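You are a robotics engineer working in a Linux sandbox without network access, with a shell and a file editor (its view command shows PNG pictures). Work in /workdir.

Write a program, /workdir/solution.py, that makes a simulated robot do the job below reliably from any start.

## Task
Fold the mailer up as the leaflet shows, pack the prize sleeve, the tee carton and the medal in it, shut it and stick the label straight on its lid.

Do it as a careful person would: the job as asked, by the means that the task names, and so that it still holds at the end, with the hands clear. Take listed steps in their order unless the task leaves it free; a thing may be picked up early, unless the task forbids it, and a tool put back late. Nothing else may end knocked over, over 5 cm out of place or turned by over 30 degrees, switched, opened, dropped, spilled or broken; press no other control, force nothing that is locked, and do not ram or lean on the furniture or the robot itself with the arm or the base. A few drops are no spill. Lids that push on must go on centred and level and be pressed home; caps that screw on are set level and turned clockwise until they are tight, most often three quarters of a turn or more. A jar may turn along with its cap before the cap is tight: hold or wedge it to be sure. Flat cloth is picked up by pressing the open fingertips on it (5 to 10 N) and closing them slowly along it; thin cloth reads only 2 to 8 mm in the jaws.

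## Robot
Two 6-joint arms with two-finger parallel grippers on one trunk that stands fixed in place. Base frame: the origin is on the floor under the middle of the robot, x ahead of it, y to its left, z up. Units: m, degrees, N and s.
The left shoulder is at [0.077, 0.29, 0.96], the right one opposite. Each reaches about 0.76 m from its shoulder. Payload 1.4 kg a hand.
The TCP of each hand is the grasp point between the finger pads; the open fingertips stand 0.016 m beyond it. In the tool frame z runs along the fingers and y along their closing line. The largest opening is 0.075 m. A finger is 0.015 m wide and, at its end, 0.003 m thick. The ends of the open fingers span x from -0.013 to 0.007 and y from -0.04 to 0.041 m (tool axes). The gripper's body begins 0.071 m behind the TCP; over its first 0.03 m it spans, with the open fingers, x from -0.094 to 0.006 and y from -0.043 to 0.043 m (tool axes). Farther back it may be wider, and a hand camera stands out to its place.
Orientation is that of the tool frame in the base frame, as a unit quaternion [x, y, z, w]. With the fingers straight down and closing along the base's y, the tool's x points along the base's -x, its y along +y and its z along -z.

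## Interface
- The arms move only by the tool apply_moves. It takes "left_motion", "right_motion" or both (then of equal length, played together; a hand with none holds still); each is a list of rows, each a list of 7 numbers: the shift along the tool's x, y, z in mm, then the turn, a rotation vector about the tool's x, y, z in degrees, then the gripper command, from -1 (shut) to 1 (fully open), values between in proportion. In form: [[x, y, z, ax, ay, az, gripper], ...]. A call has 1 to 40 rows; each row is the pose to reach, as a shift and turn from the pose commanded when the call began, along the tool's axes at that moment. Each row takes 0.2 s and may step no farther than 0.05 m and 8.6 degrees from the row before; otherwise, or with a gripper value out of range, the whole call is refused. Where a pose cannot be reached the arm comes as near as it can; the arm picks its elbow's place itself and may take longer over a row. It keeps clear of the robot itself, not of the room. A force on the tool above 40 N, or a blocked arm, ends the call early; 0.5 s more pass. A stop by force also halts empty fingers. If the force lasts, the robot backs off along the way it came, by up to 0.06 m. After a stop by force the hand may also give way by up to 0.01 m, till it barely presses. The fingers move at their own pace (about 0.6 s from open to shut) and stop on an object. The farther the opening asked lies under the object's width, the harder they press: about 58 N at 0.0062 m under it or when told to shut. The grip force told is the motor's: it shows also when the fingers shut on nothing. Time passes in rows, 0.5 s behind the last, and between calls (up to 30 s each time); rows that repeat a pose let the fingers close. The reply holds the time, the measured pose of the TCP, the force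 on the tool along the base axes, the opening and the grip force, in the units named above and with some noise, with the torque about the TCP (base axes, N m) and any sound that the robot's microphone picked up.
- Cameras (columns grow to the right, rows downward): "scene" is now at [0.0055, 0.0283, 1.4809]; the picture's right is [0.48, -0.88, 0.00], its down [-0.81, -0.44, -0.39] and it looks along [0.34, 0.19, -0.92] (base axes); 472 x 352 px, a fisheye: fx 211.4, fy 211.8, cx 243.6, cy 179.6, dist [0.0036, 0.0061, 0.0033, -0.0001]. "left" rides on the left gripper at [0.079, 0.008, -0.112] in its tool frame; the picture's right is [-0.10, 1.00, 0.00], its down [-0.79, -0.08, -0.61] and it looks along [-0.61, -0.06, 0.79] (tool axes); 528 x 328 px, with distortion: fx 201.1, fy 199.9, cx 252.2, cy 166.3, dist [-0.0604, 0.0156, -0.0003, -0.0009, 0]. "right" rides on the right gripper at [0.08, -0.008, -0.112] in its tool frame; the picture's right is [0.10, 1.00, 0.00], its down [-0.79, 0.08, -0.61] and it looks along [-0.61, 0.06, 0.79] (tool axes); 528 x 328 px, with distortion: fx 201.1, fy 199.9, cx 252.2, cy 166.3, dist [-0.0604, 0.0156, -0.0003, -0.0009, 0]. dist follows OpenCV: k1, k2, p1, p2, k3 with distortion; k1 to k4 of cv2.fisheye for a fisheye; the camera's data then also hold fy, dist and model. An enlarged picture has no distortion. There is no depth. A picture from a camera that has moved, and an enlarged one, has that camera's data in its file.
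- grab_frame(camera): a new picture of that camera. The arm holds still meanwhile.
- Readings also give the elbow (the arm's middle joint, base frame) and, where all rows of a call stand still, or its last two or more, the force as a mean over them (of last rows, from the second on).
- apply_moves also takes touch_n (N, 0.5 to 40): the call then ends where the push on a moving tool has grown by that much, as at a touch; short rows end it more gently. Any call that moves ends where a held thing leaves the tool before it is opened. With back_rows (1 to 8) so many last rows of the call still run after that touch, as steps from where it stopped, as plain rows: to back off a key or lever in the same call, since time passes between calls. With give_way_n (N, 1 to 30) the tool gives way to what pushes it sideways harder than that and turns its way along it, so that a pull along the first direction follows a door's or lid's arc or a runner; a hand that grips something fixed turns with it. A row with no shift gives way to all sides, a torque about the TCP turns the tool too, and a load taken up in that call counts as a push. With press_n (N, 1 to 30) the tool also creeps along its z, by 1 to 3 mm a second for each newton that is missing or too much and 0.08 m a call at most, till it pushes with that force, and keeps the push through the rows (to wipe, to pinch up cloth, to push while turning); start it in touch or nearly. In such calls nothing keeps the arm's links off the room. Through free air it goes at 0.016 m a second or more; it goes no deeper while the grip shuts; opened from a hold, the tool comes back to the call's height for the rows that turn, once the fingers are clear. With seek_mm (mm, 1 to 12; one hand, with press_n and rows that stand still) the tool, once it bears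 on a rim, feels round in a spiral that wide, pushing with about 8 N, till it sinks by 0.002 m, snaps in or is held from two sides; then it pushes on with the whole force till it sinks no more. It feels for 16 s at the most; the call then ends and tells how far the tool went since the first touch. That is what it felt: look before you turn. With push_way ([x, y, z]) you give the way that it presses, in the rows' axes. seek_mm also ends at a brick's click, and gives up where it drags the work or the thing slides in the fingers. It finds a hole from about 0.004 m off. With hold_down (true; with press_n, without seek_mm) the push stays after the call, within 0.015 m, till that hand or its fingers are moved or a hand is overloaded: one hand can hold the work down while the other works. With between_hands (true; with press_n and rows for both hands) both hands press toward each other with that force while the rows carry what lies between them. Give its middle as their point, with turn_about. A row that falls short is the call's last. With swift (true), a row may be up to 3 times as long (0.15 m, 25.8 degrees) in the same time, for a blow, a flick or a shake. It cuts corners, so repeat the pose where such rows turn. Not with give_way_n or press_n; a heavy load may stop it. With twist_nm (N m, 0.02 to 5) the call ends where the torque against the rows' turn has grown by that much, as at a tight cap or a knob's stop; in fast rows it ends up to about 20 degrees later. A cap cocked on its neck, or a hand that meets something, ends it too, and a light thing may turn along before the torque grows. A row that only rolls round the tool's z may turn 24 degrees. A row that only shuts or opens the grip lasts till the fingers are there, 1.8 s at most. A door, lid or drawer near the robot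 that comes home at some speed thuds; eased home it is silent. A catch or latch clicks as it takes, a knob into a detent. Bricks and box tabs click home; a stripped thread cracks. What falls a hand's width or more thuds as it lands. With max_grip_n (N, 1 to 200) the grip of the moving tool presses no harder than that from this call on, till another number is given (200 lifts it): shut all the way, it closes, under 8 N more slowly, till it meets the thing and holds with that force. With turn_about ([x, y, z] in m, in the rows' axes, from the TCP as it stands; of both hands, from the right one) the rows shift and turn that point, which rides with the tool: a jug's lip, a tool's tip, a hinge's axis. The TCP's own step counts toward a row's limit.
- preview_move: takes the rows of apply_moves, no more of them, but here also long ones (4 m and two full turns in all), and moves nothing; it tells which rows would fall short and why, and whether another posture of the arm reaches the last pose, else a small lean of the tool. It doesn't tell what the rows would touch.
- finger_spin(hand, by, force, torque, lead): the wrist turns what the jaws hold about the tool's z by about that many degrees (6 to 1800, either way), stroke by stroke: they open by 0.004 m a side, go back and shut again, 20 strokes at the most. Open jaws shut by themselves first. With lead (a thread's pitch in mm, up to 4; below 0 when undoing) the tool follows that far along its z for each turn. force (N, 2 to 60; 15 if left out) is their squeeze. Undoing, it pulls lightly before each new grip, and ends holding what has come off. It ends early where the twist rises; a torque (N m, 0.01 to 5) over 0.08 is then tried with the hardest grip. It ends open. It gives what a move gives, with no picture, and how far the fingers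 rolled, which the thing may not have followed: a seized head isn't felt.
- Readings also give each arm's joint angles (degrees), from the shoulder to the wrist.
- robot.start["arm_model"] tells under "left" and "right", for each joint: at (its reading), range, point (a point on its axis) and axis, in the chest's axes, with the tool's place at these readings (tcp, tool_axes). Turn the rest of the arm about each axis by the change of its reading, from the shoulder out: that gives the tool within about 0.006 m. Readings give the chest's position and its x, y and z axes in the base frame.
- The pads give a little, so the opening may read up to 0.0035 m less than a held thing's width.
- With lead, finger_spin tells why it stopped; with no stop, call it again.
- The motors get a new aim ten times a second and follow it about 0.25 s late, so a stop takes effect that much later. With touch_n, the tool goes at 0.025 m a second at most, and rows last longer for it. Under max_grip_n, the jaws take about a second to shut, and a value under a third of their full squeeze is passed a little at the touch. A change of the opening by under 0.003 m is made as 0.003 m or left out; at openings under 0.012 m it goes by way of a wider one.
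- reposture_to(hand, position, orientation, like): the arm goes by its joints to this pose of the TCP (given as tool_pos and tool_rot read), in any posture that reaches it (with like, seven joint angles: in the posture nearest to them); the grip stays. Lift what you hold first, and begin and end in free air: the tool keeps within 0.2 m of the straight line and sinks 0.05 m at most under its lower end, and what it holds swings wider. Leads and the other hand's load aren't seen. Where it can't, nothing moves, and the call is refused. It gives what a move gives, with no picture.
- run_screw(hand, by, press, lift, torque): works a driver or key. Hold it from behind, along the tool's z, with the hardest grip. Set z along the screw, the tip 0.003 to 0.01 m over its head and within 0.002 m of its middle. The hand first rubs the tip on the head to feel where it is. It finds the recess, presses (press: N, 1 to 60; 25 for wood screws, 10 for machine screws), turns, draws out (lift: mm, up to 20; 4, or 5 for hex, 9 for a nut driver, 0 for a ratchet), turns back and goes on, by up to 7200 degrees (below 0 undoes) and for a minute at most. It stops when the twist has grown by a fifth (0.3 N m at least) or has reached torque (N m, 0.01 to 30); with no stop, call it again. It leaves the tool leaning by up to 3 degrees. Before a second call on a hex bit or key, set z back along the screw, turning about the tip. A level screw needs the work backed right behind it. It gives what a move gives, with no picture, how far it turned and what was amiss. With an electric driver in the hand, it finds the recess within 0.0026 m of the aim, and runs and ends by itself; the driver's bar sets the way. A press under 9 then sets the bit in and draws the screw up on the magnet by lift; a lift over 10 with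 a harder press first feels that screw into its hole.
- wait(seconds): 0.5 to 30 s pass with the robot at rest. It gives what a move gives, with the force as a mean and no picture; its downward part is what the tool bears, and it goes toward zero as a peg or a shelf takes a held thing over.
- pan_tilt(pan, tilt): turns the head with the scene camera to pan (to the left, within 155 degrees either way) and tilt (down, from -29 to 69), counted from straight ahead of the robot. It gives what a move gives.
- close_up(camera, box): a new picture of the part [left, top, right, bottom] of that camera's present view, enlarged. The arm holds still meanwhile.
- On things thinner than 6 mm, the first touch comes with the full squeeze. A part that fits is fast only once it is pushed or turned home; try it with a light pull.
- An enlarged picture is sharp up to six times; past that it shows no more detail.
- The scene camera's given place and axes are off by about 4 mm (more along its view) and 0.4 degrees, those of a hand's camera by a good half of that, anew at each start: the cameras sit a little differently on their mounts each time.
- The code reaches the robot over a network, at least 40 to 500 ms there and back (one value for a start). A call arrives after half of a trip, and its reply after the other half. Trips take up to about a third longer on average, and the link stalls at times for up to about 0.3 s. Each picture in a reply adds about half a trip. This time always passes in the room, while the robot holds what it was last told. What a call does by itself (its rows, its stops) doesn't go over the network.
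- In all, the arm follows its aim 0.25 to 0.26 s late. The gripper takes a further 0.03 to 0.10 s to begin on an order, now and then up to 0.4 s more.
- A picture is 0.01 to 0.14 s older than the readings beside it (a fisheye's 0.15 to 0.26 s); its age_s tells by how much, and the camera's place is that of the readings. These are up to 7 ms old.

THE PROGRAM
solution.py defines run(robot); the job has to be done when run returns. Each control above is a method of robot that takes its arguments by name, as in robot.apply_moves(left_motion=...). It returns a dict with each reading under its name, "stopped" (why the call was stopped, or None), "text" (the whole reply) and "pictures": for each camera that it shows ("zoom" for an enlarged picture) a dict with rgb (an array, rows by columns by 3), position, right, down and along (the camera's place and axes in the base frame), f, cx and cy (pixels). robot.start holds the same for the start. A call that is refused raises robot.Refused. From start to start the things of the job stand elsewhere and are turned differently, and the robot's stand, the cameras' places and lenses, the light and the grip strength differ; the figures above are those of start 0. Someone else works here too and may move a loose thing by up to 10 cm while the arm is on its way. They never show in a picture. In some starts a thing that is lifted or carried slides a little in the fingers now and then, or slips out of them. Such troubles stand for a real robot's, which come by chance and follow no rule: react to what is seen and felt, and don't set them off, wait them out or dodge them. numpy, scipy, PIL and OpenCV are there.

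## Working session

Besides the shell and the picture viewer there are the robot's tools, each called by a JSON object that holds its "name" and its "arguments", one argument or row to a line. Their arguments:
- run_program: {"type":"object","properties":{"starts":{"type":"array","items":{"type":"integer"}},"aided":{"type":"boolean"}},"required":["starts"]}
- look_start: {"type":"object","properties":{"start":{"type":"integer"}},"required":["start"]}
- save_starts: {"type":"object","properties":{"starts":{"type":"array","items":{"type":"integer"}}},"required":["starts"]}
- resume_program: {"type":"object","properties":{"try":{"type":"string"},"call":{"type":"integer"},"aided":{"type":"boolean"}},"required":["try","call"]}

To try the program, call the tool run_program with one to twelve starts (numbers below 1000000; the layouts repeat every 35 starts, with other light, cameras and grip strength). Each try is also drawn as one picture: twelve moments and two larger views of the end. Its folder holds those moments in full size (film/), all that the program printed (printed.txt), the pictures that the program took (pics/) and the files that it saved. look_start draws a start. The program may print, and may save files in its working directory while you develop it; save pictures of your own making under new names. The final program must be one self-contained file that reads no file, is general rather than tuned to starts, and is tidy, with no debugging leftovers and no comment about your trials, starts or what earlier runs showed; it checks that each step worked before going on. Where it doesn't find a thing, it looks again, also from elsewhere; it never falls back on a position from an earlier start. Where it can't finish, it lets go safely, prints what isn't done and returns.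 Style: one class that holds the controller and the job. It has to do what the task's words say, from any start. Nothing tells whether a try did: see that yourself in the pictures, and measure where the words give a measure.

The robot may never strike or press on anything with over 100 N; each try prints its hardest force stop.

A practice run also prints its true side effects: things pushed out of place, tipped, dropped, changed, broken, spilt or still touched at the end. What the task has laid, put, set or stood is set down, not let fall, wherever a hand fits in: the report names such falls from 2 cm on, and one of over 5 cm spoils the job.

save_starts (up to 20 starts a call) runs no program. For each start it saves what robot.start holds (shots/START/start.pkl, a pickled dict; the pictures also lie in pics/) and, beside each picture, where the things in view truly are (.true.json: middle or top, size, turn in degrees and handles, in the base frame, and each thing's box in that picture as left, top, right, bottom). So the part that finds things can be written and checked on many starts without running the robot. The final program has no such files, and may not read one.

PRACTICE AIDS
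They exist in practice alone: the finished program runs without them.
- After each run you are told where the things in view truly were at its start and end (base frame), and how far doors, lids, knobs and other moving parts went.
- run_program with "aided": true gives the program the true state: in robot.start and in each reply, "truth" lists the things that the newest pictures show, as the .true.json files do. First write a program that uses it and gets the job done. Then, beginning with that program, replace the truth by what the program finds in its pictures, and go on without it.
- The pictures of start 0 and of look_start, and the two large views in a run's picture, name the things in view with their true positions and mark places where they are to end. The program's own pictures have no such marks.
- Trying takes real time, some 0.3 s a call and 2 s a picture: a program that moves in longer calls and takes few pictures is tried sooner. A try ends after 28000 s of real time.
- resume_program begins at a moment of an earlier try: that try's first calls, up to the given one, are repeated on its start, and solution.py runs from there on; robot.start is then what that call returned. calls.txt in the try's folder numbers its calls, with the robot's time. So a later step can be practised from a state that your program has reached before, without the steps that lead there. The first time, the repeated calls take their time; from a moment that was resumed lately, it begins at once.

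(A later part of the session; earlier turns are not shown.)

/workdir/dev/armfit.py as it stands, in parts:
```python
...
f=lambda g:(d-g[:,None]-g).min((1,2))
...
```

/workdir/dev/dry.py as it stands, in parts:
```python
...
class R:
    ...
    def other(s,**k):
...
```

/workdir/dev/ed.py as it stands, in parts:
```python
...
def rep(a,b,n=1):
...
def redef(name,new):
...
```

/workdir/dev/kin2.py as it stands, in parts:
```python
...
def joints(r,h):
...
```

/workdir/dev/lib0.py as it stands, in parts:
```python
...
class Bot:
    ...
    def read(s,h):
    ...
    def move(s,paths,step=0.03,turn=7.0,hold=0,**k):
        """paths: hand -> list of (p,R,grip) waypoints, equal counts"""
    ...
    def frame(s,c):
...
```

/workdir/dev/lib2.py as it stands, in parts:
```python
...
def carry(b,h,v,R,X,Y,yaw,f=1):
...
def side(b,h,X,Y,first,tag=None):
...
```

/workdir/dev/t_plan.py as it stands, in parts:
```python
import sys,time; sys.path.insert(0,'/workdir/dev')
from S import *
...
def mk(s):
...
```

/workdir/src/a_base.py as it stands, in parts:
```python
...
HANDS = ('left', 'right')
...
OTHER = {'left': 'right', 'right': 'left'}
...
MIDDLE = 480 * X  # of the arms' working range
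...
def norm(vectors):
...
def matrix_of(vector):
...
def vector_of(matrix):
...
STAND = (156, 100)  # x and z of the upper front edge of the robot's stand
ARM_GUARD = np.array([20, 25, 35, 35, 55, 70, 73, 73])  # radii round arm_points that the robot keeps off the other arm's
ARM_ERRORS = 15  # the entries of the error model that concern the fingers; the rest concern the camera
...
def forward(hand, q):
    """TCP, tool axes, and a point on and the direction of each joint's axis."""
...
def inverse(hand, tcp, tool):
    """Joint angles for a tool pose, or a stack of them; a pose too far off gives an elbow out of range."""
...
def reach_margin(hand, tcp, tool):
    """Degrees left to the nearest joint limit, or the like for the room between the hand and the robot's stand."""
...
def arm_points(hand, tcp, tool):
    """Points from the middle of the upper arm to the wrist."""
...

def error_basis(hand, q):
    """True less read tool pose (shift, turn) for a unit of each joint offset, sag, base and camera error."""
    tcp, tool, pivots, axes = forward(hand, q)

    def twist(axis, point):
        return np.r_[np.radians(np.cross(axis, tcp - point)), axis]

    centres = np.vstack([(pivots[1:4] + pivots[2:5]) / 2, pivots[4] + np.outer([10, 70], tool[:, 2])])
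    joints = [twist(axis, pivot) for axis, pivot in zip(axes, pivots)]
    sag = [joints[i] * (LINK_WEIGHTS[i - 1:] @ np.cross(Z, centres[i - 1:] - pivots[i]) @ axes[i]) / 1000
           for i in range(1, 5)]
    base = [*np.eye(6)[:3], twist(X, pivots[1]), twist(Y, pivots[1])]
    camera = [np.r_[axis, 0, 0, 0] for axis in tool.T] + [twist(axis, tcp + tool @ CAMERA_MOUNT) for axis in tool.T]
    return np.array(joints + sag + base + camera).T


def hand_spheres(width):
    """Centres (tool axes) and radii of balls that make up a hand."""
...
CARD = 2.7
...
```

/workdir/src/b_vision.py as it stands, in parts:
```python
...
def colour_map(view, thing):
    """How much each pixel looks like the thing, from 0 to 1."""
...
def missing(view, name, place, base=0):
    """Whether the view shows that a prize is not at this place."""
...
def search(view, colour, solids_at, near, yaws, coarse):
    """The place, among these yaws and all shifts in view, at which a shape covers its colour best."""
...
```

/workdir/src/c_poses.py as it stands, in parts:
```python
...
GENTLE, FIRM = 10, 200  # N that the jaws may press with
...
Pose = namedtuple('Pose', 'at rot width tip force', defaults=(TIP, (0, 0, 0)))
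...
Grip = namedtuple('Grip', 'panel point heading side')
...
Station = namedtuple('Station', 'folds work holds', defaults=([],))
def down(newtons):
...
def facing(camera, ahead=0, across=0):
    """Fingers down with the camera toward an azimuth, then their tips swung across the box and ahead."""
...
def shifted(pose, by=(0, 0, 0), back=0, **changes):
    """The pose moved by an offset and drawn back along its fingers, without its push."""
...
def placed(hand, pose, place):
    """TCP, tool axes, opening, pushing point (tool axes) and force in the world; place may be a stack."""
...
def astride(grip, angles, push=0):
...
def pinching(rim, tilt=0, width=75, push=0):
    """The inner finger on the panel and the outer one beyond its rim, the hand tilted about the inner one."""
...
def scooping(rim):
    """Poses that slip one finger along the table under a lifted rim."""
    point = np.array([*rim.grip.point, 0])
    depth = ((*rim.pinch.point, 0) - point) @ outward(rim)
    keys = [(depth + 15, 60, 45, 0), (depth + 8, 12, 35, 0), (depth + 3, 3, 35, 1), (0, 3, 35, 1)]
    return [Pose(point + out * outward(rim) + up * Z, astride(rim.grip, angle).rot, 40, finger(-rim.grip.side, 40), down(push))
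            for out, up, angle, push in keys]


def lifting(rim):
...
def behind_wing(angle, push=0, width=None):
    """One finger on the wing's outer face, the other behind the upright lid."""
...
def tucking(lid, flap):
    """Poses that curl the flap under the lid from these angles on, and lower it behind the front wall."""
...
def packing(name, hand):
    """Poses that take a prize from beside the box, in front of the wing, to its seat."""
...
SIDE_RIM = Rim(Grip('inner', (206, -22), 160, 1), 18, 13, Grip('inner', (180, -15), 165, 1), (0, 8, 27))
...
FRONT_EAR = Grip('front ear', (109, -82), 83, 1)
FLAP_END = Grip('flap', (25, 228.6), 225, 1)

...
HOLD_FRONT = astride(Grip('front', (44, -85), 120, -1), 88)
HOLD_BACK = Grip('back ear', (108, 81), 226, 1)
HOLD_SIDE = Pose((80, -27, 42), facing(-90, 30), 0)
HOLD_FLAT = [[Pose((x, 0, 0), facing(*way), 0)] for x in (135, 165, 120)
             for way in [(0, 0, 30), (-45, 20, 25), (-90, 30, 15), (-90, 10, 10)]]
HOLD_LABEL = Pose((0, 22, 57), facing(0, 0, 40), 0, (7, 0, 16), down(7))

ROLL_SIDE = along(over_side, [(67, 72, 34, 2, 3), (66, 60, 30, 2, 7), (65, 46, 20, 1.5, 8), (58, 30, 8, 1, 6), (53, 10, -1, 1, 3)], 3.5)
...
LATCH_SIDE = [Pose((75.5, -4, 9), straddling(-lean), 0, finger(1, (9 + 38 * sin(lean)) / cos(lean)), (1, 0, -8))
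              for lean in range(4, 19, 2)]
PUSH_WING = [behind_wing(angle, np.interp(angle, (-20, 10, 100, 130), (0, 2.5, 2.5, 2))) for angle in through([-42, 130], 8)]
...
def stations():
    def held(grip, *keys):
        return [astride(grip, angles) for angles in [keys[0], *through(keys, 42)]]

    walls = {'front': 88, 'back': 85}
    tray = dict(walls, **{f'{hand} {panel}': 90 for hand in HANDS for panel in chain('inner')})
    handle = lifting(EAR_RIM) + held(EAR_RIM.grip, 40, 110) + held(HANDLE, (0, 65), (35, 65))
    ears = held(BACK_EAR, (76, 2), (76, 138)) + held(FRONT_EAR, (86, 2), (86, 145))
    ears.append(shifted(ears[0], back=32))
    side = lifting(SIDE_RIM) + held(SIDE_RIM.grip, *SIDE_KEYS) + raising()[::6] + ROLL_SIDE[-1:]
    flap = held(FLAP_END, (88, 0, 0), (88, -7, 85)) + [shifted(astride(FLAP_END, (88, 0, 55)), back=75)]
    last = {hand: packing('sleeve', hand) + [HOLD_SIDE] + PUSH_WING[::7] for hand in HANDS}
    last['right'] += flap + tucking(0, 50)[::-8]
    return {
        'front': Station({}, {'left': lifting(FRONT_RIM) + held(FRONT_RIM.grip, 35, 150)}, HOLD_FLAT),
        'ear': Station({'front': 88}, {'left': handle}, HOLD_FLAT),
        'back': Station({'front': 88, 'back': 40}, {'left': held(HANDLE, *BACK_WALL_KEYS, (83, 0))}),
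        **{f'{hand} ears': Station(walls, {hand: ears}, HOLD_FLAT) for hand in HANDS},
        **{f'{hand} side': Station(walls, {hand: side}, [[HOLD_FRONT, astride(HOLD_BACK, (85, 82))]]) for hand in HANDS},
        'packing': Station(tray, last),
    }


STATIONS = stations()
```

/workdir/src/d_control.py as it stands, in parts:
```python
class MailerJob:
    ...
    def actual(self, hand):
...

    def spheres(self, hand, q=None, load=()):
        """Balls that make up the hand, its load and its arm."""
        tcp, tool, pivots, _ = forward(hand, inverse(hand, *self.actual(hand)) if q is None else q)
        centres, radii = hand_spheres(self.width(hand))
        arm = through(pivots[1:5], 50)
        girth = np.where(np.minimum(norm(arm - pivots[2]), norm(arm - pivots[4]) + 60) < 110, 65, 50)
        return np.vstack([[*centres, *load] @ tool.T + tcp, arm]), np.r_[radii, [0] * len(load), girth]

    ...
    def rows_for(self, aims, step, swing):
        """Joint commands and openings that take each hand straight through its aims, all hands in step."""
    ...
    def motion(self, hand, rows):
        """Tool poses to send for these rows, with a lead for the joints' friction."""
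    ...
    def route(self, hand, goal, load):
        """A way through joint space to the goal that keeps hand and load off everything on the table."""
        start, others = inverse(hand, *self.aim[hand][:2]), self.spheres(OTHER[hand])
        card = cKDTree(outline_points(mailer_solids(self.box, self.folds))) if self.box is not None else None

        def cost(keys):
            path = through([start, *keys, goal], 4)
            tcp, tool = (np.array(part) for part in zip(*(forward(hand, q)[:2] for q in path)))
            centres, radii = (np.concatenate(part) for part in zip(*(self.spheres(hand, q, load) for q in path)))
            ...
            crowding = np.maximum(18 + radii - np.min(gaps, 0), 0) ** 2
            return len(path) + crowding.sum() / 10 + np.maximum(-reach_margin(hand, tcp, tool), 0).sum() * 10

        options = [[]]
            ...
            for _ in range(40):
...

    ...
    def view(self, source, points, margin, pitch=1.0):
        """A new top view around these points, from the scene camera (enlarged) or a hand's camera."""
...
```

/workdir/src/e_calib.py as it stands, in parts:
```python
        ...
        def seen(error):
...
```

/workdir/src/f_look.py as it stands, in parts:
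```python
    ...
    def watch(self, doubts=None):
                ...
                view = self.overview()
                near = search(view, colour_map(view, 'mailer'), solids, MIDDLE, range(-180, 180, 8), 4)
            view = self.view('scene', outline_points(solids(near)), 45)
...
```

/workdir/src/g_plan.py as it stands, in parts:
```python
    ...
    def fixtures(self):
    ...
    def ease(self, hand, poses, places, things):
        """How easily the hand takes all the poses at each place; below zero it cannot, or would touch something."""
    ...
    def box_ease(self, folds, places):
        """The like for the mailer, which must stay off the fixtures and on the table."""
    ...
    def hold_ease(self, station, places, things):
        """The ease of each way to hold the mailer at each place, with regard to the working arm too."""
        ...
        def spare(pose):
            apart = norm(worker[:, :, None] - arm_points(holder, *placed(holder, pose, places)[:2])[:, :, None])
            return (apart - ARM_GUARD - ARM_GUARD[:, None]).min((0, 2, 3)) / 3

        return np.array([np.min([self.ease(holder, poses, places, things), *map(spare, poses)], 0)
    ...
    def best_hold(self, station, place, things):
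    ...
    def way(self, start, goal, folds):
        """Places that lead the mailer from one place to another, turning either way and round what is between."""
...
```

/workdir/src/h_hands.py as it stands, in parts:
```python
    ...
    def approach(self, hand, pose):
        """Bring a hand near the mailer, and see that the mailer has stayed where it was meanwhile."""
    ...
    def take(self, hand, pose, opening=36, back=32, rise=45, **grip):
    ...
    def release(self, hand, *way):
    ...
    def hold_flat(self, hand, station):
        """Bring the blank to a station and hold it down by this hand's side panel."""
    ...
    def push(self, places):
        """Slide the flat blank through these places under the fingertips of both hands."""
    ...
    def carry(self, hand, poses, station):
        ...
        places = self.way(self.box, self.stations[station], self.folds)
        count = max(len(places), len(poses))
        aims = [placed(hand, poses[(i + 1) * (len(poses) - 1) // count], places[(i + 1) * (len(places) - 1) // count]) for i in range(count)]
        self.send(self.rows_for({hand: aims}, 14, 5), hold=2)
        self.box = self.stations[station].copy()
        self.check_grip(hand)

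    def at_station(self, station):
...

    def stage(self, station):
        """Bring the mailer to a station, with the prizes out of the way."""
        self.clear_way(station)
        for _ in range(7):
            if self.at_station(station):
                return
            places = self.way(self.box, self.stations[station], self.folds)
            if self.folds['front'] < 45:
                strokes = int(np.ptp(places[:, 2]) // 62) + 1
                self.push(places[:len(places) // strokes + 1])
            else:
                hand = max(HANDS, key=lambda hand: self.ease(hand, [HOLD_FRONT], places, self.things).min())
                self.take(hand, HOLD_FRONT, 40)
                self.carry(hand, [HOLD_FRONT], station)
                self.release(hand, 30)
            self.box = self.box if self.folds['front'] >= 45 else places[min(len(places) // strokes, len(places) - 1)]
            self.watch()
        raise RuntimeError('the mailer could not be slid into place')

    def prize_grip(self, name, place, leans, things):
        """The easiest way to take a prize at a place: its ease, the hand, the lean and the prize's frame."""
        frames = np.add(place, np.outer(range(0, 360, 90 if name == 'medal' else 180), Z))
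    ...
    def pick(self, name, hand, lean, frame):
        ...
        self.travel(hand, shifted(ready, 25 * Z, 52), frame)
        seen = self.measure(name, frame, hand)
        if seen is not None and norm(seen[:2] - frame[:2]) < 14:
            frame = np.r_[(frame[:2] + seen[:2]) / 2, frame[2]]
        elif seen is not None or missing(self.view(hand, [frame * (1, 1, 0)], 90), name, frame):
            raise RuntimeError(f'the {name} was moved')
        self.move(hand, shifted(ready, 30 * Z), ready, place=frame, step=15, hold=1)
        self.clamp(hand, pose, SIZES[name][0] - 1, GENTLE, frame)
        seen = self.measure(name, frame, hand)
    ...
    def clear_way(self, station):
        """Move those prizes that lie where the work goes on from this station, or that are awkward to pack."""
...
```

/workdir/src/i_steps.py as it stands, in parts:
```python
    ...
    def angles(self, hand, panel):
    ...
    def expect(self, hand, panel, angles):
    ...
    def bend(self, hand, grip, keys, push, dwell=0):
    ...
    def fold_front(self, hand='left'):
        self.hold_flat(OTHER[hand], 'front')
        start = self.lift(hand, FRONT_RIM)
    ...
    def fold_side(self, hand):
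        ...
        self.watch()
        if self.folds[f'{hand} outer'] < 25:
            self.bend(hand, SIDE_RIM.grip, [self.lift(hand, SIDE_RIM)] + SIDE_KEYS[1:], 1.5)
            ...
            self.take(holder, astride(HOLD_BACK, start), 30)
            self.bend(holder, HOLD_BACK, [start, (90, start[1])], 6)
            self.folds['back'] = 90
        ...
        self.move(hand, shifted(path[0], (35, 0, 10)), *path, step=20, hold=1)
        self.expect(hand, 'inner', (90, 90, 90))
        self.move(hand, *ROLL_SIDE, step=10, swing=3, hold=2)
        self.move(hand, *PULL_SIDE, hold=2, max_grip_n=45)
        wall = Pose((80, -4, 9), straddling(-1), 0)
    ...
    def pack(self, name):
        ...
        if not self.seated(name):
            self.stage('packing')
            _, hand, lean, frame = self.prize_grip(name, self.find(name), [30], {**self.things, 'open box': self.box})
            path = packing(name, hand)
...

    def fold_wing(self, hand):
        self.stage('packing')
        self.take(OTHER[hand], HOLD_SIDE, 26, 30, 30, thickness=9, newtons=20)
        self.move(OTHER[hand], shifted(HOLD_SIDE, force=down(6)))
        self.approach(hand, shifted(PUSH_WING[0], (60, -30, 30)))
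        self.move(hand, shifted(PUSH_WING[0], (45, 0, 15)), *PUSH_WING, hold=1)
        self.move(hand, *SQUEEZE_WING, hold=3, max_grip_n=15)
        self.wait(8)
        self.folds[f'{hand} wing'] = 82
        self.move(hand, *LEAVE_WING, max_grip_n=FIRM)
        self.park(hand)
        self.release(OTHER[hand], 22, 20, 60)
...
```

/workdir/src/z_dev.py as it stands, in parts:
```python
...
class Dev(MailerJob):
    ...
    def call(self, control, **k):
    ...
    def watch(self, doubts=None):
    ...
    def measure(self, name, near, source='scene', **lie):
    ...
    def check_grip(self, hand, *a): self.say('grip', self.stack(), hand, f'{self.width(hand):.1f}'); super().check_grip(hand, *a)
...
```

```bash
cd /workdir; cat > /tmp/e1.py <<'E'
import sys; sys.path.insert(0,'/workdir/dev')
from ed import *
# --- arms
rep("ARM_GUARD = np.array([20, 25, 35, 35, 55, 70, 73, 73])","ARM_GUARD = np.array([52, 60, 74, 45, 57, 40, 55, 80])")
rep('''def error_basis(hand, q):''','''def arms_apart(one, other):
    """The room between two arms' points beyond what the robot insists on."""
    return (norm(one[..., None, :] - other[..., None, :, :]) - ARM_GUARD - ARM_GUARD[:, None]).min((-2, -1))


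def error_basis(hand, q):''')
rep('''            apart = norm(worker[:, :, None] - arm_points(holder, *placed(holder, pose, places)[:2])[:, :, None])
            return (apart - ARM_GUARD - ARM_GUARD[:, None]).min((0, 2, 3)) / 3
''','''            return arms_apart(worker, arm_points(holder, *placed(holder, pose, places)[:2])).min(0) / 3 - 4
''')
rep("[(0, 0, 30), (-45, 20, 25), (-90, 30, 15), (-90, 10, 10)]","[(0, 0, 30), (-45, 20, 25), (-90, 30, 15), (-90, 10, 10), (-60, 40, 15), (-75, 45, 5)]")
rep("keys = [(depth + 15, 60, 45, 0)","keys = [(depth + 15, 45, 45, 0)")
rep('''            return len(path) + crowding.sum() / 10 + np.maximum(-reach_margin(hand, tcp, tool), 0).sum() * 10
''','''            margins = [reach_margin(hand, tcp, tool), arms_apart(arm_points(hand, tcp, tool), other_arm) / 3 - 8]
            return len(path) + crowding.sum() / 10 - np.minimum(margins, 0).sum() * 10
''')
rep('''        card = cKDTree(''','''        other_arm = arm_points(OTHER[hand], *self.sent[OTHER[hand]])
        card = cKDTree(''')
redef('send','''
    def batch(self, queue):
        """As many of the queued poses as fit in a call, in steps that the robot takes: each row's index and poses."""
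        rows, last = [], self.sent
        for index, poses in enumerate(zip(*queue.values())):
            legs = {hand: (*last[hand][:2], tcp - last[hand][0], vector_of(last[hand][1].T @ tool), width)
                    for hand, (tcp, tool, width) in zip(queue, poses)}
            count = 1 + int(max(max(norm(leg[2]) / 49, norm(leg[3]) / 8.5) for leg in legs.values()))
            if len(rows) + count > 40:
                break
            for share in np.linspace(0, 1, count + 1)[1:]:
                last = {hand: (tcp + shift * share, tool @ matrix_of(swing * share), width)
                        for hand, (tcp, tool, shift, swing, width) in legs.items()}
                rows.append((index, last))
        return rows

    def relative(self, hand, tcp, tool, width):
        origin, axes = self.sent[hand]
        return np.r_[(tcp - origin) @ axes, vector_of(axes.T @ tool), np.clip(width / 37.5 - 1, -1, 1)].tolist()

    def send(self, moves, hold=0, **options):
        """Play each hand's rows in as many calls as they need, and go on after harmless stops."""
        queue, cuts = {hand: self.motion(hand, part + part[-1:] * hold) for hand, part in moves.items()}, 0
        while any(queue.values()):
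            rows = self.batch(queue)
            motions = {f'{hand}_motion': [self.relative(hand, *poses[hand]) for _, poses in rows] for hand in queue}
            reply = self.call('apply_moves', **motions, **options)
            text, stop = reply['text'], reply['stopped']
            cut = re.search(r'(?:stopped in|as the arm can:) row (\\d+)', text)
            index, poses = rows[min(int(cut[1]), len(rows)) - 1 if cut else -1]
            short = 1000 * max(map(float, re.findall(r'short by ([\\d.]+) m', text)), default=0)
            self.sent.update({hand: pose[:2] for hand, pose in poses.items()})
            for hand in HANDS:
                unloaded = norm(self.read(hand)[0] - self.sent[hand][0]) < short + 5
                if stop or (f'{hand} hand out of reach' in text and (unloaded or short > 20)):
                    self.sent[hand] = self.read(hand)
            cuts += bool(cut or stop)
            struck = stop and 'left the tool' not in text and not any(f'({hand} hand)' in text for hand in set(HANDS) - set(moves))
            if struck or cuts > 4 or (short > 20 and 'would meet' in text):
                raise RuntimeError(f'a move was cut short ({stop or "out of reach"})')
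            queue = {hand: part[index + (not stop):] for hand, part in queue.items()}
            for hand in set(HANDS) - set(queue) if stop else ():  # a stop drops the command of the resting hand too
                queue[hand] = self.motion(hand, [(self.joints[hand], self.aim[hand][2])]) * len(queue[OTHER[hand]])
''')
redef('travel','''
    def adrift(self, hand):
        """In free air: whether the robot's idea of the command has parted from ours, which is then set right."""
        parted = norm(self.read(hand)[0] - self.sent[hand][0]) > 8
        if parted:
            self.sent[hand], self.aim[hand] = self.read(hand), (*self.actual(hand), *self.aim[hand][2:])
        return parted

    def travel(self, hand, pose, place=None, load=()):
        """Take a hand to a pose through free air; load holds points of what it carries, in tool axes."""
        aim = placed(hand, pose, self.box if place is None else place)
        self.adrift(hand)
        if norm(aim[0] - self.aim[hand][0]) + norm(vector_of(aim[1].T @ self.aim[hand][1])) + abs(aim[2] - self.aim[hand][2]) < 1:
            return
        path = self.route(hand, inverse(hand, *aim[:2]), load)
        self.send(self.rows_for({hand: [(*forward(hand, q)[:2], *aim[2:]) for q in path]}, 48, 8.3), hold=1,
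                  max_grip_n=GENTLE if len(load) else FIRM)
        if self.adrift(hand):
            self.move(hand, pose, place=place, hold=1)
''')
rep('''    def spheres(self, hand, q=None, load=()):''','''    def lag(self, hand):
        """How much higher the hand's pushing point is than it was told to be."""
        (tcp, tool), (goal, turned, _, tip, _) = self.actual(hand), self.aim[hand]
        return (tcp - goal + (tool - turned) @ tip)[2]

    def spheres(self, hand, q=None, load=()):''')
# --- side
rep("if self.folds[f'{hand} outer'] < 25:","if self.folds[f'{hand} outer'] < 15:")
rep("[start, (90, start[1])], 6)","[start, (90, start[1])], 12)")
rep('''        self.expect(hand, 'inner', (90, 90, 90))
        self.move(hand, *ROLL_SIDE, step=10, swing=3, hold=2)
''','''        if self.lag(hand) < -6:
            raise RuntimeError('the finger slipped off the inner wall')
        for poses in (ROLL_SIDE[:10], ROLL_SIDE[10:]):
            self.move(hand, *poses, step=10, swing=3, hold=1)
            if self.lag(hand) > 15:
                raise RuntimeError('the inner wall did not roll into the box')
        self.expect(hand, 'inner', (90, 90, 90))
''')
rep("side = lifting(SIDE_RIM) + held(","side = lifting(SIDE_RIM) + [shifted(pinching(SIDE_RIM), (0, -38, 6))]  # the last as its push bends the command\n    side += held(")
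# --- push
redef('stage','''
    def stage(self, station):
        """Bring the mailer to a station, with the prizes out of the way."""
        self.clear_way(station)
        for _ in range(12):
            if self.at_station(station):
                return
            places = self.way(self.box, self.stations[station], self.folds)
            if self.folds['front'] < 45:
                places = places[:len(places) // int(np.ptp(places[:, 2]) // 50 + 1) + 1]
                self.push(places + (places - places[0]) / 4)  # the blank trails the fingers
                self.box = places[-1]
            else:
                pose, thickness, newtons = (HOLD_SIDE, 9, 20) if self.folds['right inner'] > 60 else (HOLD_FRONT, CARD, FIRM)
                hand = max(HANDS, key=lambda hand: self.ease(hand, [pose], places, self.things).min())
                self.take(hand, pose, 46 - 2 * thickness, thickness=thickness, newtons=newtons)
                self.carry(hand, [pose], station)
                self.release(hand, 26, 25, 60)
            self.watch()
        raise RuntimeError('the mailer could not be slid into place')
''')
rep('''        count = max(len(places), len(poses))
''','''        count, thickness = max(len(places), len(poses)), self.width(hand)
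''')
rep('''        self.box = self.stations[station].copy()
        self.check_grip(hand)
''','''        self.box = self.stations[station].copy()
        self.check_grip(hand, max(thickness, CARD))
''')
# --- pick
rep("elif seen is not None or missing(self.view(hand, [frame","elif seen is not None or missing(self.view('scene', [frame")
rep('''        self.move(hand, shifted(ready, 30 * Z), ready, place=frame, step=15, hold=1)
''','''        self.move(hand, shifted(ready, 30 * Z), ready, place=frame, step=15, hold=1, touch_n=12)
''')
rep('''        seen = self.measure(name, frame, hand)
        if seen is not None and norm(seen[:2] - frame[:2]) > 9:
            raise RuntimeError(f'the {name} is gripped off its middle')
''','')
# --- wings
import re
s=open('/workdir/src/c_poses.py').read()
s=re.sub(r'def behind_wing.*?\n\n\n','',s,flags=re.S,count=1)
s=re.sub(r'PUSH_WING = .*\nSQUEEZE_WING = .*\nLEAVE_WING = .*\n','',s)
open('/workdir/src/c_poses.py','w').write(s)
rep("FLAP_END = Grip(","WING = Grip('wing', (105, 159), 230, 1)\nFLAP_END = Grip(")
rep("HOLD_LABEL = Pose(","HOLD_TRAY = [[Pose((80, -32, 60), facing(*way), 0)] for way in [(-90, 20, 45), (-60, 15, 45), (0, 0, 45)]]\nHOLD_LABEL = Pose(")
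rep('''    last = {hand: packing('sleeve', hand) + [HOLD_SIDE] + PUSH_WING[::7] for hand in HANDS}
    last['right'] += flap + tucking(0, 50)[::-8]
''','''    wing = held(WING, (88, 0, 0), (88, 0, 142)) + [shifted(astride(WING, (88, 0, angle)), 20 * Z, 32) for angle in (0, 90)]
''')
rep('''        'packing': Station(tray, last),
''','''        'packing': Station(tray, {hand: packing('sleeve', hand) + [HOLD_SIDE] for hand in HANDS}),
        **{f'{hand} wing': Station(tray, {hand: wing}, HOLD_TRAY) for hand in HANDS},
        'lid': Station(tray, {'left': [HOLD_LABEL], 'right': flap + tucking(0, 50)[::-8] + [HOLD_LABEL]}),
''')
redef('hold_flat','''
    def hold_down(self, hand, station):
        """Bring the mailer to a station and press it on the table by this hand's side."""
        self.stage(station)
        pose, = self.best_hold(station, self.box, self.things)
        self.approach(hand, shifted(pose, 70 * Z))
        self.move(hand, shifted(pose, 10 * Z), shifted(pose, 5 * Z), pose, shifted(pose, force=down(3)), shifted(pose, force=down(12)))
''')
rep("self.hold_flat(","self.hold_down(",3)
redef('fold_wing','''
    def fold_wing(self, hand):
        self.hold_down(OTHER[hand], f'{hand} wing')
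        start = self.angles(hand, 'wing')
        self.take(hand, astride(WING, start), rise=20)
        self.bend(hand, WING, [start, (*start[:2], 142)], 1, 10)
        self.bend(hand, WING, [(*start[:2], 142), (*start[:2], 92)], 0)
        self.folds[f'{hand} wing'] = 86
        self.release(hand, 20, 32, 20)
        self.release(OTHER[hand], 0, 0, 70)
''')
rep('''        self.stage('packing')
        start = self.angles(hand, 'flap')''','''        self.stage('lid')
        start = self.angles(hand, 'flap')''')
# --- watch
rep("near = search(view, colour_map(view, 'mailer'), solids, MIDDLE, range(-180, 180, 8), 4)",
"""yaws = range(-180, 180, 8) if self.folds['back'] < 45 else self.box[2] + np.arange(-64, 65, 8)
                near = search(view, colour_map(view, 'mailer'), solids, MIDDLE, yaws, 4)""")
E
python3 /tmp/e1.py && dev/mk && cat dev/S.py | head -20; (python3 dev/t_plan.py 0 3 7 12 21 28 > /tmp/p1.txt & python3 dev/t_plan.py 17 33 10 19 26 5 > /tmp/p2.txt; wait); cat /tmp/p1.txt /tmp/p2.txt
```

```text
import glob,pickle,json,os,sys
_src=''.join(open(f).read() for f in sorted(glob.glob('/workdir/src/[a-w]_*.py')))
exec(compile(_src,'src','exec'))
np.set_printoptions(precision=1,suppress=True,linewidth=200)
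def load(f):
    d=pickle.load(open(f,'rb')); d['picture']['rgb']=cv2.imdecode(d['picture']['rgb'],1)[:,:,::-1].copy(); return d
def job(d):
    j=MailerJob.__new__(MailerJob); j.__dict__.update(d['state']); j.reply=d['reply']; return j
def save(name,imgs,cols=4,size=300):
    imgs=[cv2.resize(np.uint8(np.clip(i if i.ndim==3 else np.dstack([i*255]*3),0,255)),(size,size),interpolation=cv2.INTER_AREA if len(i)>size else cv2.INTER_LINEAR) for i in imgs]
    while len(imgs)%cols: imgs.append(imgs[0]*0)
    cv2.imwrite(name,np.vstack([np.hstack(imgs[i:i+cols]) for i in range(0,len(imgs),cols)])[:,:,::-1])
0 270 [ 657 -257] ff(420,100,-48) ee(420,100,-48) bb(435,100,-84) le(435,100,-84)=3 re(420,60,-78)=3 ls(420,80,-66)=-12 rs(435,40,-66)=-12 pp(420,40,-78) lw(420,40,-78) rw(420,40,-78) ll(420,40,-78) way [] 10s
3 192 [ 415 -304] ff(420,140,-48) ee(420,140,-48) bb(405,100,-90) le(405,100,-90)=3 re(345,60,-72)=3 ls(300,60,-54)=-25 rs(300,60,-54)=-17 pp(390,40,-84) lw(390,40,-84) rw(390,40,-84) ll(390,40,-84) way [(2, 0), (5, -5), (6, -5), (7, -5)] 10s
7 273 [ 604 -309] ff(420,100,-48) ee(420,100,-48) bb(435,0,-96) le(435,0,-96)=3 re(450,-40,-90)=3 ls(480,-100,-72)=-33 rs(480,-100,-72)=-31 pp(435,-20,-96) lw(435,-20,-96) rw(435,-20,-96) ll(435,-20,-96) way [(5, -5), (6, -5), (7, -5)] 10s
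12 270 [ 616 -171] ff(420,100,-48) ee(420,100,-48) bb(420,60,-90) le(420,60,-90)=3 re(405,40,-78)=3 ls(450,20,-54)=-20 rs(450,20,-54)=-19 pp(420,40,-78) lw(420,40,-78) rw(420,40,-78) ll(420,40,-78) way [(5, -5), (6, -5), (7, -5)] 9s
21 321 [ 652 -351] ff(450,120,-42)=7 ee(450,120,-36) bb(435,100,-84) le(435,100,-84)=3 re(420,60,-78)=3 ls(420,60,-36)=-46 rs(420,60,-36)=-122 pp(405,60,-78) lw(405,60,-78) rw(405,60,-78) ll(405,60,-78) way [(5, -5), (6, -5), (7, -5)] 8s
28 315 [ 580 -141] ff(435,140,-48)=5 ee(435,140,-48)=8 bb(420,60,-90) le(420,60,-90)=3 re(405,-40,-84)=3 ls(420,-20,-66)=-17 rs(420,-20,-66)=-12 pp(420,20,-84) lw(420,20,-84) rw(420,20,-84) ll(420,20,-84) way [(0, -8), (5, -5), (6, -5), (7, -5)] 8s
17 228 [ 523 -140] ff(420,140,-48)=6 ee(420,140,-48) bb(405,80,-90) le(405,80,-90)=3 re(345,-40,-84)=3 ls(435,40,-90)=-12 rs(435,40,-90)=-13 pp(405,40,-84) lw(405,40,-84) rw(405,40,-84) ll(405,40,-84) way [(5, -5), (6, -5), (7, -5)] 9s
33 222 [ 426 -250] ff(420,120,-48) ee(420,120,-48) bb(450,140,-78) le(450,140,-78)=3 re(375,80,-72)=3 ls(360,-20,-78)=-19 rs(360,-20,-78)=-22 pp(390,20,-90) lw(390,20,-90) rw(390,20,-90) ll(390,20,-90) way [(2, 0), (5, -5), (6, -5), (7, -5)] 9s
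10 312 [ 623 -293] ff(435,120,-42)=7 ee(435,120,-42) bb(435,100,-84) le(435,100,-84)=3 re(420,60,-78)=3 ls(375,60,-54)=-44 rs(375,60,-54)=-13 pp(405,60,-78) lw(405,60,-78) rw(405,60,-78) ll(405,60,-78) way [(5, -5), (6, -5), (7, -5)] 9s
19 222 [611 -82] ff(420,140,-48)=8 ee(420,140,-48) bb(420,60,-90) le(420,60,-90)=3 re(435,0,-84)=3 ls(480,0,-72)=-12 rs(480,0,-72)=-12 pp(435,20,-84) lw(435,20,-84) rw(435,20,-84) ll(435,20,-84) way [(2, -13), (5, -5), (6, -5), (7, -5)] 10s
26 228 [609 -69] ff(405,160,-42)=7 ee(405,160,-42) bb(435,100,-84) le(435,100,-84)=3 re(450,20,-84)=3 ls(495,20,-78)=-12 rs(495,20,-78)=-12 pp(435,20,-84) lw(435,20,-84) rw(435,20,-84) ll(435,20,-84) way [(5, -5), (6, -5), (7, -5)] 9s
5 276 [ 533 -352] ff(420,100,-48) ee(420,100,-48) bb(435,100,-84) le(435,100,-84)=3 re(375,80,-72)=3 ls(375,80,-36)=-46 rs(375,80,-36)=-83 pp(405,60,-78) lw(405,60,-78) rw(405,60,-78) ll(405,60,-78) way [(5, -5), (6, -5), (7, -5)] 9s
```

```bash
cd /workdir; cat > /tmp/t.py <<'E'
import sys; sys.path.insert(0,'/workdir/dev')
from t_plan import *
j=mk(0)
for n,p in (('left ears',(435,100,-84)),('right ears',(420,60,-78)),('left side',(420,80,-66)),('left side',(420,20,-90)),('right side',(420,20,-90))):
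    folds,work,holds=STATIONS[n]; (h,w),=work.items()
    print(n,j.box_ease(folds,p),[round(j.ease(h,[q],p,j.fixtures())[0]) for q in w],j.hold_ease(n,p,j.fixtures())[:,0])
    for hp in holds[0]:
        print('   ',[round(arms_apart(arm_points(h,*placed(h,q,p)[:2]),arm_points(OTHER[h],*placed(OTHER[h],hp,p)[:2]))) for q in w])
E
python3 /tmp/t.py; grep -h "plan edge" runs/074_start{0,3,19}/log.txt | cut -c1-420
```

```text
left ears [9.] [9, 9, 9, 9, 9, 9, 9, 9, 9, 9, 9] [ -6.6  -7.7  -7.  -13.2  -8.2 -11.4   3.3   2.2   2.7  -3.4   0.5  -3.5 -11.6 -12.7 -11.8 -18.1 -12.3 -15. ]
    [274, 235, 167, 78, -8, 167, 153, 126, 96, 73, 300]
right ears [9.] [9, 9, 9, 9, 9, 8, 9, 9, 9, 9, 9] [ -6.6  -7.7  -7.  -13.2  -8.2 -11.4   3.3   2.2   2.7  -3.4   0.5  -3.5 -11.6 -12.7 -11.8 -18.1 -12.3 -15. ]
    [274, 235, 167, 78, -8, 167, 153, 126, 96, 73, 300]
left side [9.] [9, 9, 6, 1, 2, 5, 0, 5, 9, 9, 9, 9, 9, -5, -3, 3, 9, 9, 9] [-7.1]
    [114, 18, 279, 302, 299, 270, 114, 275, 153, 55, -9, 91, 183, 256, 232, 186, 138, 117, 6]
    [113, 16, 278, 300, 296, 268, 114, 273, 154, 59, -4, 94, 183, 254, 232, 187, 140, 118, 5]
left side [9.] [9, 9, 9, 9, 9, 9, 9, 9, 9, 9, 9, 9, 9, 9, 9, 9, 9, 9, 9] [-7.1]
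    [114, 18, 279, 302, 299, 270, 114, 275, 153, 55, -9, 91, 183, 256, 232, 186, 138, 117, 6]
    [113, 16, 278, 300, 296, 268, 114, 273, 154, 59, -4, 94, 183, 254, 232, 187, 140, 118, 5]
right side [9.] [9, 9, 9, 9, 9, 9, 9, 9, 9, 9, 9, 9, 9, 9, 9, 9, 9, 9, 9] [-7.1]
    [114, 18, 279, 302, 299, 270, 114, 275, 153, 55, -9, 91, 183, 256, 232, 186, 138, 117, 6]
    [113, 16, 278, 300, 296, 268, 114, 273, 154, 59, -4, 94, 183, 254, 232, 187, 140, 118, 5]
[17 13s] plan edge 270.0 {'front': '[405.  80. -42.] 9', 'ear': '[405.  80. -42.] 9', 'back': '[420.  60. -90.] 9', 'left ears': '[420.  60. -90.] 9', 'right ears': '[405.  40. -78.] 9', 'left side': '[390.  60. -84.] 2', 'right side': '[390.  60. -84.] 1', 'packing': '[390.  60. -84.] 9'}
[17 14s] plan edge 189.0 {'front': '[420. 100. -48.] 9', 'ear': '[420. 100. -48.] 9', 'back': '[405. 100. -90.] 9', 'left ears': '[405. 100. -90.] 9', 'right ears': '[345. 100. -72.] 4', 'left side': '[390. 120. -84.] 2', 'right side': '[390. 120. -84.] 0', 'packing': '[390. 120. -84.] 9'}
[17 16s] plan edge 222.0 {'front': '[420. 140. -48.] 9', 'ear': '[420. 140. -48.] 9', 'back': '[420. 140. -84.] 9', 'left ears': '[420. 140. -84.] 9', 'right ears': '[375.  80. -72.] 9', 'left side': '[390.  60. -84.] 2', 'right side': '[390.  60. -84.] 1', 'packing': '[390.  60. -84.] 9'}
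```

```bash
cd /workdir; cat dev/armfit.py | cut -c1-260; ls runs/*/prev.pkl
```

```text
import sys; sys.path.insert(0,'/workdir/dev')
from S import *
from collections import Counter
from scipy.optimize import least_squares
D=[x for f in glob.glob('/workdir/data/arm/*.pkl') for x in pickle.load(open(f,'rb'))]
print([t for t in D[0][2].split('\n') if 'row' in t][:2]); B=[]; C=Counter()
for H,L,t in D:
    m=re.search(r'left.*?row (\d+): ([^;]*);',t)
    C[m and m[2][:40]]+=1
    if m and 'other arm' in m[2] and int(m[1])>3:
        i=int(m[1])-2; B.append((H,((L[i][0]+L[i-1][0])/2,L[i][1])))
print(C,len(B))
PL=np.array([arm_points('left',*w) for h,w in B]); PR=np.array([arm_points('right',*h) for h,w in B]); d=norm(PL[:,:,None]-PR[:,None])
f=lambda g:(d-g[:,None]-g).min((1,2))
print('now',np.percentile(f(ARM_GUARD),[0,5,50,95,100]))
for g0 in ([25,55,80,55,55,70,73,73],[40]*8,[60]*8):
    r=least_squares(f,np.array(g0,float),loss='soft_l1',f_scale=3); print(r.x,np.percentile(f(r.x),[0,1,5,50,95,99,100]),Counter(divmod(int(a),8) for a in (d-r.x[:,None]-r.x).reshape(len(d),-1).argmin(1)).most_common(8))
def frames(hand,tcp,tool):
    q=inverse(hand,tcp,tool); _,_,p,ax=forward(hand,q); A=turn(Z,SIDE[hand]*q[0])
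    U=A@turn(Y,q[1]); F=A@turn(Y,q[1]+q[2]-atan(60,245)); W=A@turn(Y,q[1:4].sum())
    return [(p[2],U),(p[3],F),(p[4],W),(p[4],tool)]
FL=[frames('left',*w) for h,w in B]; FR=[frames('right',*h) for h,w in B]
O=[np.array([[x[0] for x in f] for f in F]) for F in (FL,FR)]; R=[np.array([[x[1] for x in f] for f in F]) for F in (FL,FR)]
def model(link,x):
    x=x.reshape(-1,3); off=np.c_[x[:,0],0*x[:,0],x[:,1]]; P=[o[:,link]+np.einsum('nkij,kj->nki',r[:,link],off) for o,r in zip(O,R)]
    return norm(P[0][:,:,None]-P[1][:,None])-x[:,2,None]-x[:,2]
rs=np.random.default_rng(0); best=None
link=np.array([0,0,1,1,1,2,3,3]); x0=np.array([[0,-100,55],[0,-30,70],[0,-200,60],[0,-120,50],[0,-50,55],[0,-40,55],[0,0,70],[0,70,60]],float)
for k in range(8):
    s=(x0+rs.normal(size=x0.shape)*(20,20,8)*(k>0)).ravel()
    r=least_squares(lambda x:np.r_[model(link,x).min((1,2)),(x-x0.ravel())/30],s,loss='soft_l1',f_scale=3,max_nfev=40)
    if best is None or r.cost<best.cost: best=r
M=model(link,best.x); print(np.c_[link,best.x.reshape(-1,3)].round().tolist()); print(np.percentile(M.min((1,2)),[0,1,5,50,95,99,100]),Counter(divmod(int(a),len(link)) for a in M.reshape(len(M),-1).argmin(1)).most_common(12))
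runs/029_start12/prev.pkl
runs/071_start12/prev.pkl
runs/071_start7/prev.pkl
runs/072_start12/prev.pkl
runs/075_start0/prev.pkl
runs/075_start12/prev.pkl
runs/075_start7/prev.pkl
```

```bash
cd /workdir; cat > /tmp/t.py <<'E'
import sys; sys.path.insert(0,'/workdir/dev')
src=open('/workdir/dev/armfit.py').read().split("for g0")[0]; exec(src)
g=ARM_GUARD; print(Counter(divmod(int(a),8) for a in (d-g[:,None]-g).reshape(len(d),-1).argmin(1)).most_common(12))
print(np.percentile(d[:,7,7],[0,1,5,50]))
# known good
G=[]
for n,ps in (('left ears',[(420,60,-90),(405,100,-90)]),('right ears',[(405,40,-78),(375,80,-72)]),('left side',[(390,60,-84),(390,120,-84)]),('right side',[(390,60,-84)])):
    folds,work,holds=STATIONS[n]; (h,w),=work.items()
    for p in ps:
        for hp in holds[0 if 'side' in n else 6]:
            for q in w: G.append(norm(arm_points(h,*placed(h,q,p)[:2])[:,None]-arm_points(OTHER[h],*placed(OTHER[h],hp,p)[:2])))
G=np.array(G); fg=lambda g:(G-g[:,None]-g).min((1,2))
print(G.min(0).round())
for g0 in (ARM_GUARD,[25,55,80,55,55,70,60,50],[50]*8):
    r=least_squares(lambda g:np.r_[f(g),3*np.minimum(fg(g)-36,0)],np.array(g0,float),loss='soft_l1',f_scale=5); print(r.x,np.percentile(f(r.x),[0,1,5,50,95,99,100]),fg(r.x).min())
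E
python3 /tmp/t.py | tail -16
```

```text
['left hand would fall short: row 34 (row 34: the arm would meet the other arm; short by 0.008 m and 0.0 degrees; another posture of the arm reaches the last pose)']
Counter({'the arm would meet the other arm': 1752, None: 554, "the arm would meet the robot's body": 113, "the arm can't take that pose from this p": 61, 'joint 4 at its end (1 is at the shoulder': 32, 'the arm is stretched': 6}) 1725
now [-41.  -19.9  -6.5  14.8  41. ]
[((7, 4), 406), ((7, 7), 390), ((7, 2), 272), ((5, 2), 193), ((5, 1), 103), ((7, 3), 95), ((7, 1), 90), ((5, 3), 49), ((7, 0), 47), ((4, 2), 44), ((5, 0), 19), ((4, 3), 10)]
[119.  135.4 142.7 220.5]
[[483. 464. 442. 389. 353. 339. 343. 351.]
 [437. 437. 422. 372. 340. 330. 340. 354.]
 [393. 396. 391. 366. 340. 335. 350. 368.]
 [342. 347. 355. 314. 283. 267. 276. 289.]
 [312. 319. 337. 275. 227. 210. 216. 221.]
 [306. 313. 333. 261. 202. 172. 179. 179.]
 [318. 332. 348. 272. 202. 162. 161. 169.]
 [334. 354. 366. 285. 210. 159. 150. 151.]]
[  53.7   60.2   73.    42.2   56.7   28.  -112.3   76.1] [-33.2 -20.3 -13.4   0.3  20.   31.2  48.8] -1.5408599917599872
[53.8 60.2 73.  42.3 56.7 27.6 50.7 76.1] [-33.2 -20.4 -13.5   0.4  19.9  31.2  48.9] -1.4550050136255663
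[53.9 60.2 73.  42.3 56.8 27.4 50.7 76.1] [-33.2 -20.4 -13.5   0.4  19.9  31.2  48.9] -1.4453649509353852
```

```bash
cd /workdir; cat > /tmp/t.py <<'E'
import sys; sys.path.insert(0,'/workdir/dev')
from S import *
def balls(h,q,p=(400,40,-90)):
    tcp,tool=placed(h,q,p)[:2]; c,r=hand_spheres(q.width); return c@tool.T+tcp,r
def gap(a,b):
    (c,r),(e,s)=balls('right',a),balls('left',b); m=norm(c[:,None]-e)-r[:,None]-s; return round(m.min())
for hold in (HOLD_FRONT,astride(Grip('front',(38,-85),130,-1),88),astride(HOLD_BACK,(88,82))):
    print([gap(q,hold) for q in STATIONS['right side'].work['right']+LATCH_SIDE[-1:]])
for hold in HOLD_TRAY: print([gap(q,hold[0]) for q in STATIONS['right wing'].work['right']])
E
python3 /tmp/t.py; ls runs/074_start3/film; python3 - <<'E'
import cv2,glob
f=sorted(glob.glob('/workdir/runs/074_start3/film/*'))
print(cv2.imread(f[0]).shape)
E
```

```text
[130, 40, 206, 211, 208, 180, 126, 199, 145, 71, 22, 96, 164, 195, 172, 139, 101, 82, 35, 2]
[131, 55, 212, 211, 206, 178, 131, 196, 162, 88, 37, 112, 168, 193, 176, 146, 110, 89, 44, 17]
[160, 80, 235, 241, 239, 211, 156, 232, 180, 105, 54, 131, 193, 225, 201, 166, 128, 111, 62, 39]
[186, 175, 158, 118, 13, 220, 160]
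[182, 168, 139, 91, 3, 208, 131]
[175, 155, 126, 78, -18, 197, 113]ls: cannot access 'runs/074_start3/film': No such file or directory
Traceback (most recent call last):
  File "<stdin>", line 3, in <module>
IndexError: list index out of range
```

```bash
cd /workdir; for s in 0 3 7 19; do echo -- $s; grep -B2 "fold_side>clamp>move" runs/074_start$s/moves.txt | cut -c1-120; done; ls runs/074_start3 | grep -v "^p_\|^ck_"; ls runs | tail -12
```

```text
-- 0
344 fold_side>move l tip [76.4 -7.3  6. ] lag [-2.7 -4.6 -2.8] w 9.6 F [-0.  1. -0.]
345 fold_side>move l tip [78.1 -6.8  6.2] lag [-2.4 -2.9 -2.6] w 9.6 F [ 1. -2. -0.] r tip [85.1 20.8 33.9] lag [ 0.3 -1
346 fold_side>clamp>move l tip [78.1 -6.5  6.5] lag [-2.2 -1.9 -2.4] w 8.6 F [ 1.  1. -1.]
--
412 fold_side>move r tip [75.9 -6.8 58. ] lag [-2.3 -5.8 47.5] w 32.8 F [-10.  -7.  28.]
413 fold_side>move r tip [69.5  1.2 59.5] lag [ 3.1 11.6 50.2] w 10.4 F [-8. -3. 24.]
414 fold_side>clamp>move r tip [68.2  5.4 59.8] lag [ 7.1 12.3 50.3] w 0.0 F [-9. -4. 20.]
--
432 fold_side>move r tip [80.6 -8.7 56.8] lag [ -3.6 -10.5  46.5] w 33.6 F [-10.  -9.  28.]
433 fold_side>move r tip [72.5 -3.8 59.3] lag [-1.1  8.1 50.1] w 9.6 F [-11.  -4.  27.]
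434 fold_side>clamp>move r tip [68.6  3.4 59.9] lag [ 5.4 11.7 50.5] w 0.0 F [-9. -4. 22.]
-- 3
321 fold_side>move l tip [ 75.6 -14.5   6.5] lag [-9.4 -6.1 -2.2] w 9.3 F [ 0. -0. -0.]
322 fold_side>move l tip [ 78.6 -11.4   6.4] lag [-6.8 -2.9 -2.4] w 9.3 F [ 0. -1. -1.] r tip [82.7 21.6 33.7] lag [ 1.7
323 fold_side>clamp>move l tip [ 79.1 -10.6   7.2] lag [-6.1 -1.3 -1.6] w 8.7 F [-1.  0.  0.]
--
390 fold_side>move r tip [56.4 -6.  58. ] lag [-3.7 12.7 47.5] w 32.5 F [-8. -4. 23.]
391 fold_side>move r tip [65.7 -2.8 58.4] lag [-0.7 14.7 49.1] w 10.4 F [-9. -2. 23.]
392 fold_side>clamp>move r tip [66.7  1.2 58.6] lag [ 3.2 13.2 49.2] w 0.0 F [-8. -5. 19.]
-- 7
291 fold_side>move l tip [75.8 -8.1  8.7] lag [-3.4 -5.3 -0.1] w 10.3 F [ 0. -0.  0.]
292 fold_side>move l tip [77.6 -7.3  7.9] lag [-2.8 -3.4 -0.9] w 10.3 F [ 0. -2. -1.] r tip [86.1 21.4 32.9] lag [-0.6 -
293 fold_side>clamp>move l tip [77.5 -7.4  8.6] lag [-2.9 -2.6 -0.3] w 8.8 F [-2.  1. -2.]
--
331 fold_side>move r tip [ 76.6 -12.4   6.9] lag [-8.4  3.3 -1.8] w 10.2 F [-1. -0.  0.]
332 fold_side>move l tip [ 51.1 -51.4  34.4] lag [-3.   5.1 -2.7] w 2.5 F [ 1.  0. 12.] r tip [ 77.2 -11.9   6.9] lag [-
333 fold_side>clamp>move r tip [ 77.1 -11.4   7.3] lag [-7.3  1.8 -1.5] w 8.8 F [-2.  0.  1.]
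-- 19
312 fold_side>move l tip [75.3 -3.6  7.4] lag [ 1.  -5.3 -1.5] w 9.4 F [-1. -1. -1.]
313 fold_side>move l tip [76.5 -4.   7.6] lag [ 0.5 -4.1 -1.3] w 9.4 F [ 2. -1. -1.] r tip [86.2 19.6 31.2] lag [ 0.6 -2
314 fold_side>clamp>move l tip [76.  -4.1  7.7] lag [ 0.3 -3.6 -1.3] w 8.6 F [1. 0. 0.]
--
352 fold_side>move r tip [ 79.1 -12.1   7.5] lag [-7.8  1.  -1.2] w 9.9 F [-0. -1. -0.]
353 fold_side>move l tip [ 48.7 -49.8  36.2] lag [ 1.8  4.3 -1.1] w 2.6 F [ 0. -1. 13.] r tip [ 79.7 -11.3   7.2] lag [-
354 fold_side>clamp>move r tip [ 79.4 -10.9   7.6] lag [-6.5 -0.3 -1.2] w 8.8 F [-2. -0.  1.]
calls.txt
film.png
log.txt
moves.txt
printed.txt
solution.py
074_start33
074_start5
074_start7
075_start0
075_start12
075_start7
076_start5
077_start12
078_start12
079_start12
080_start12
081_start12
```

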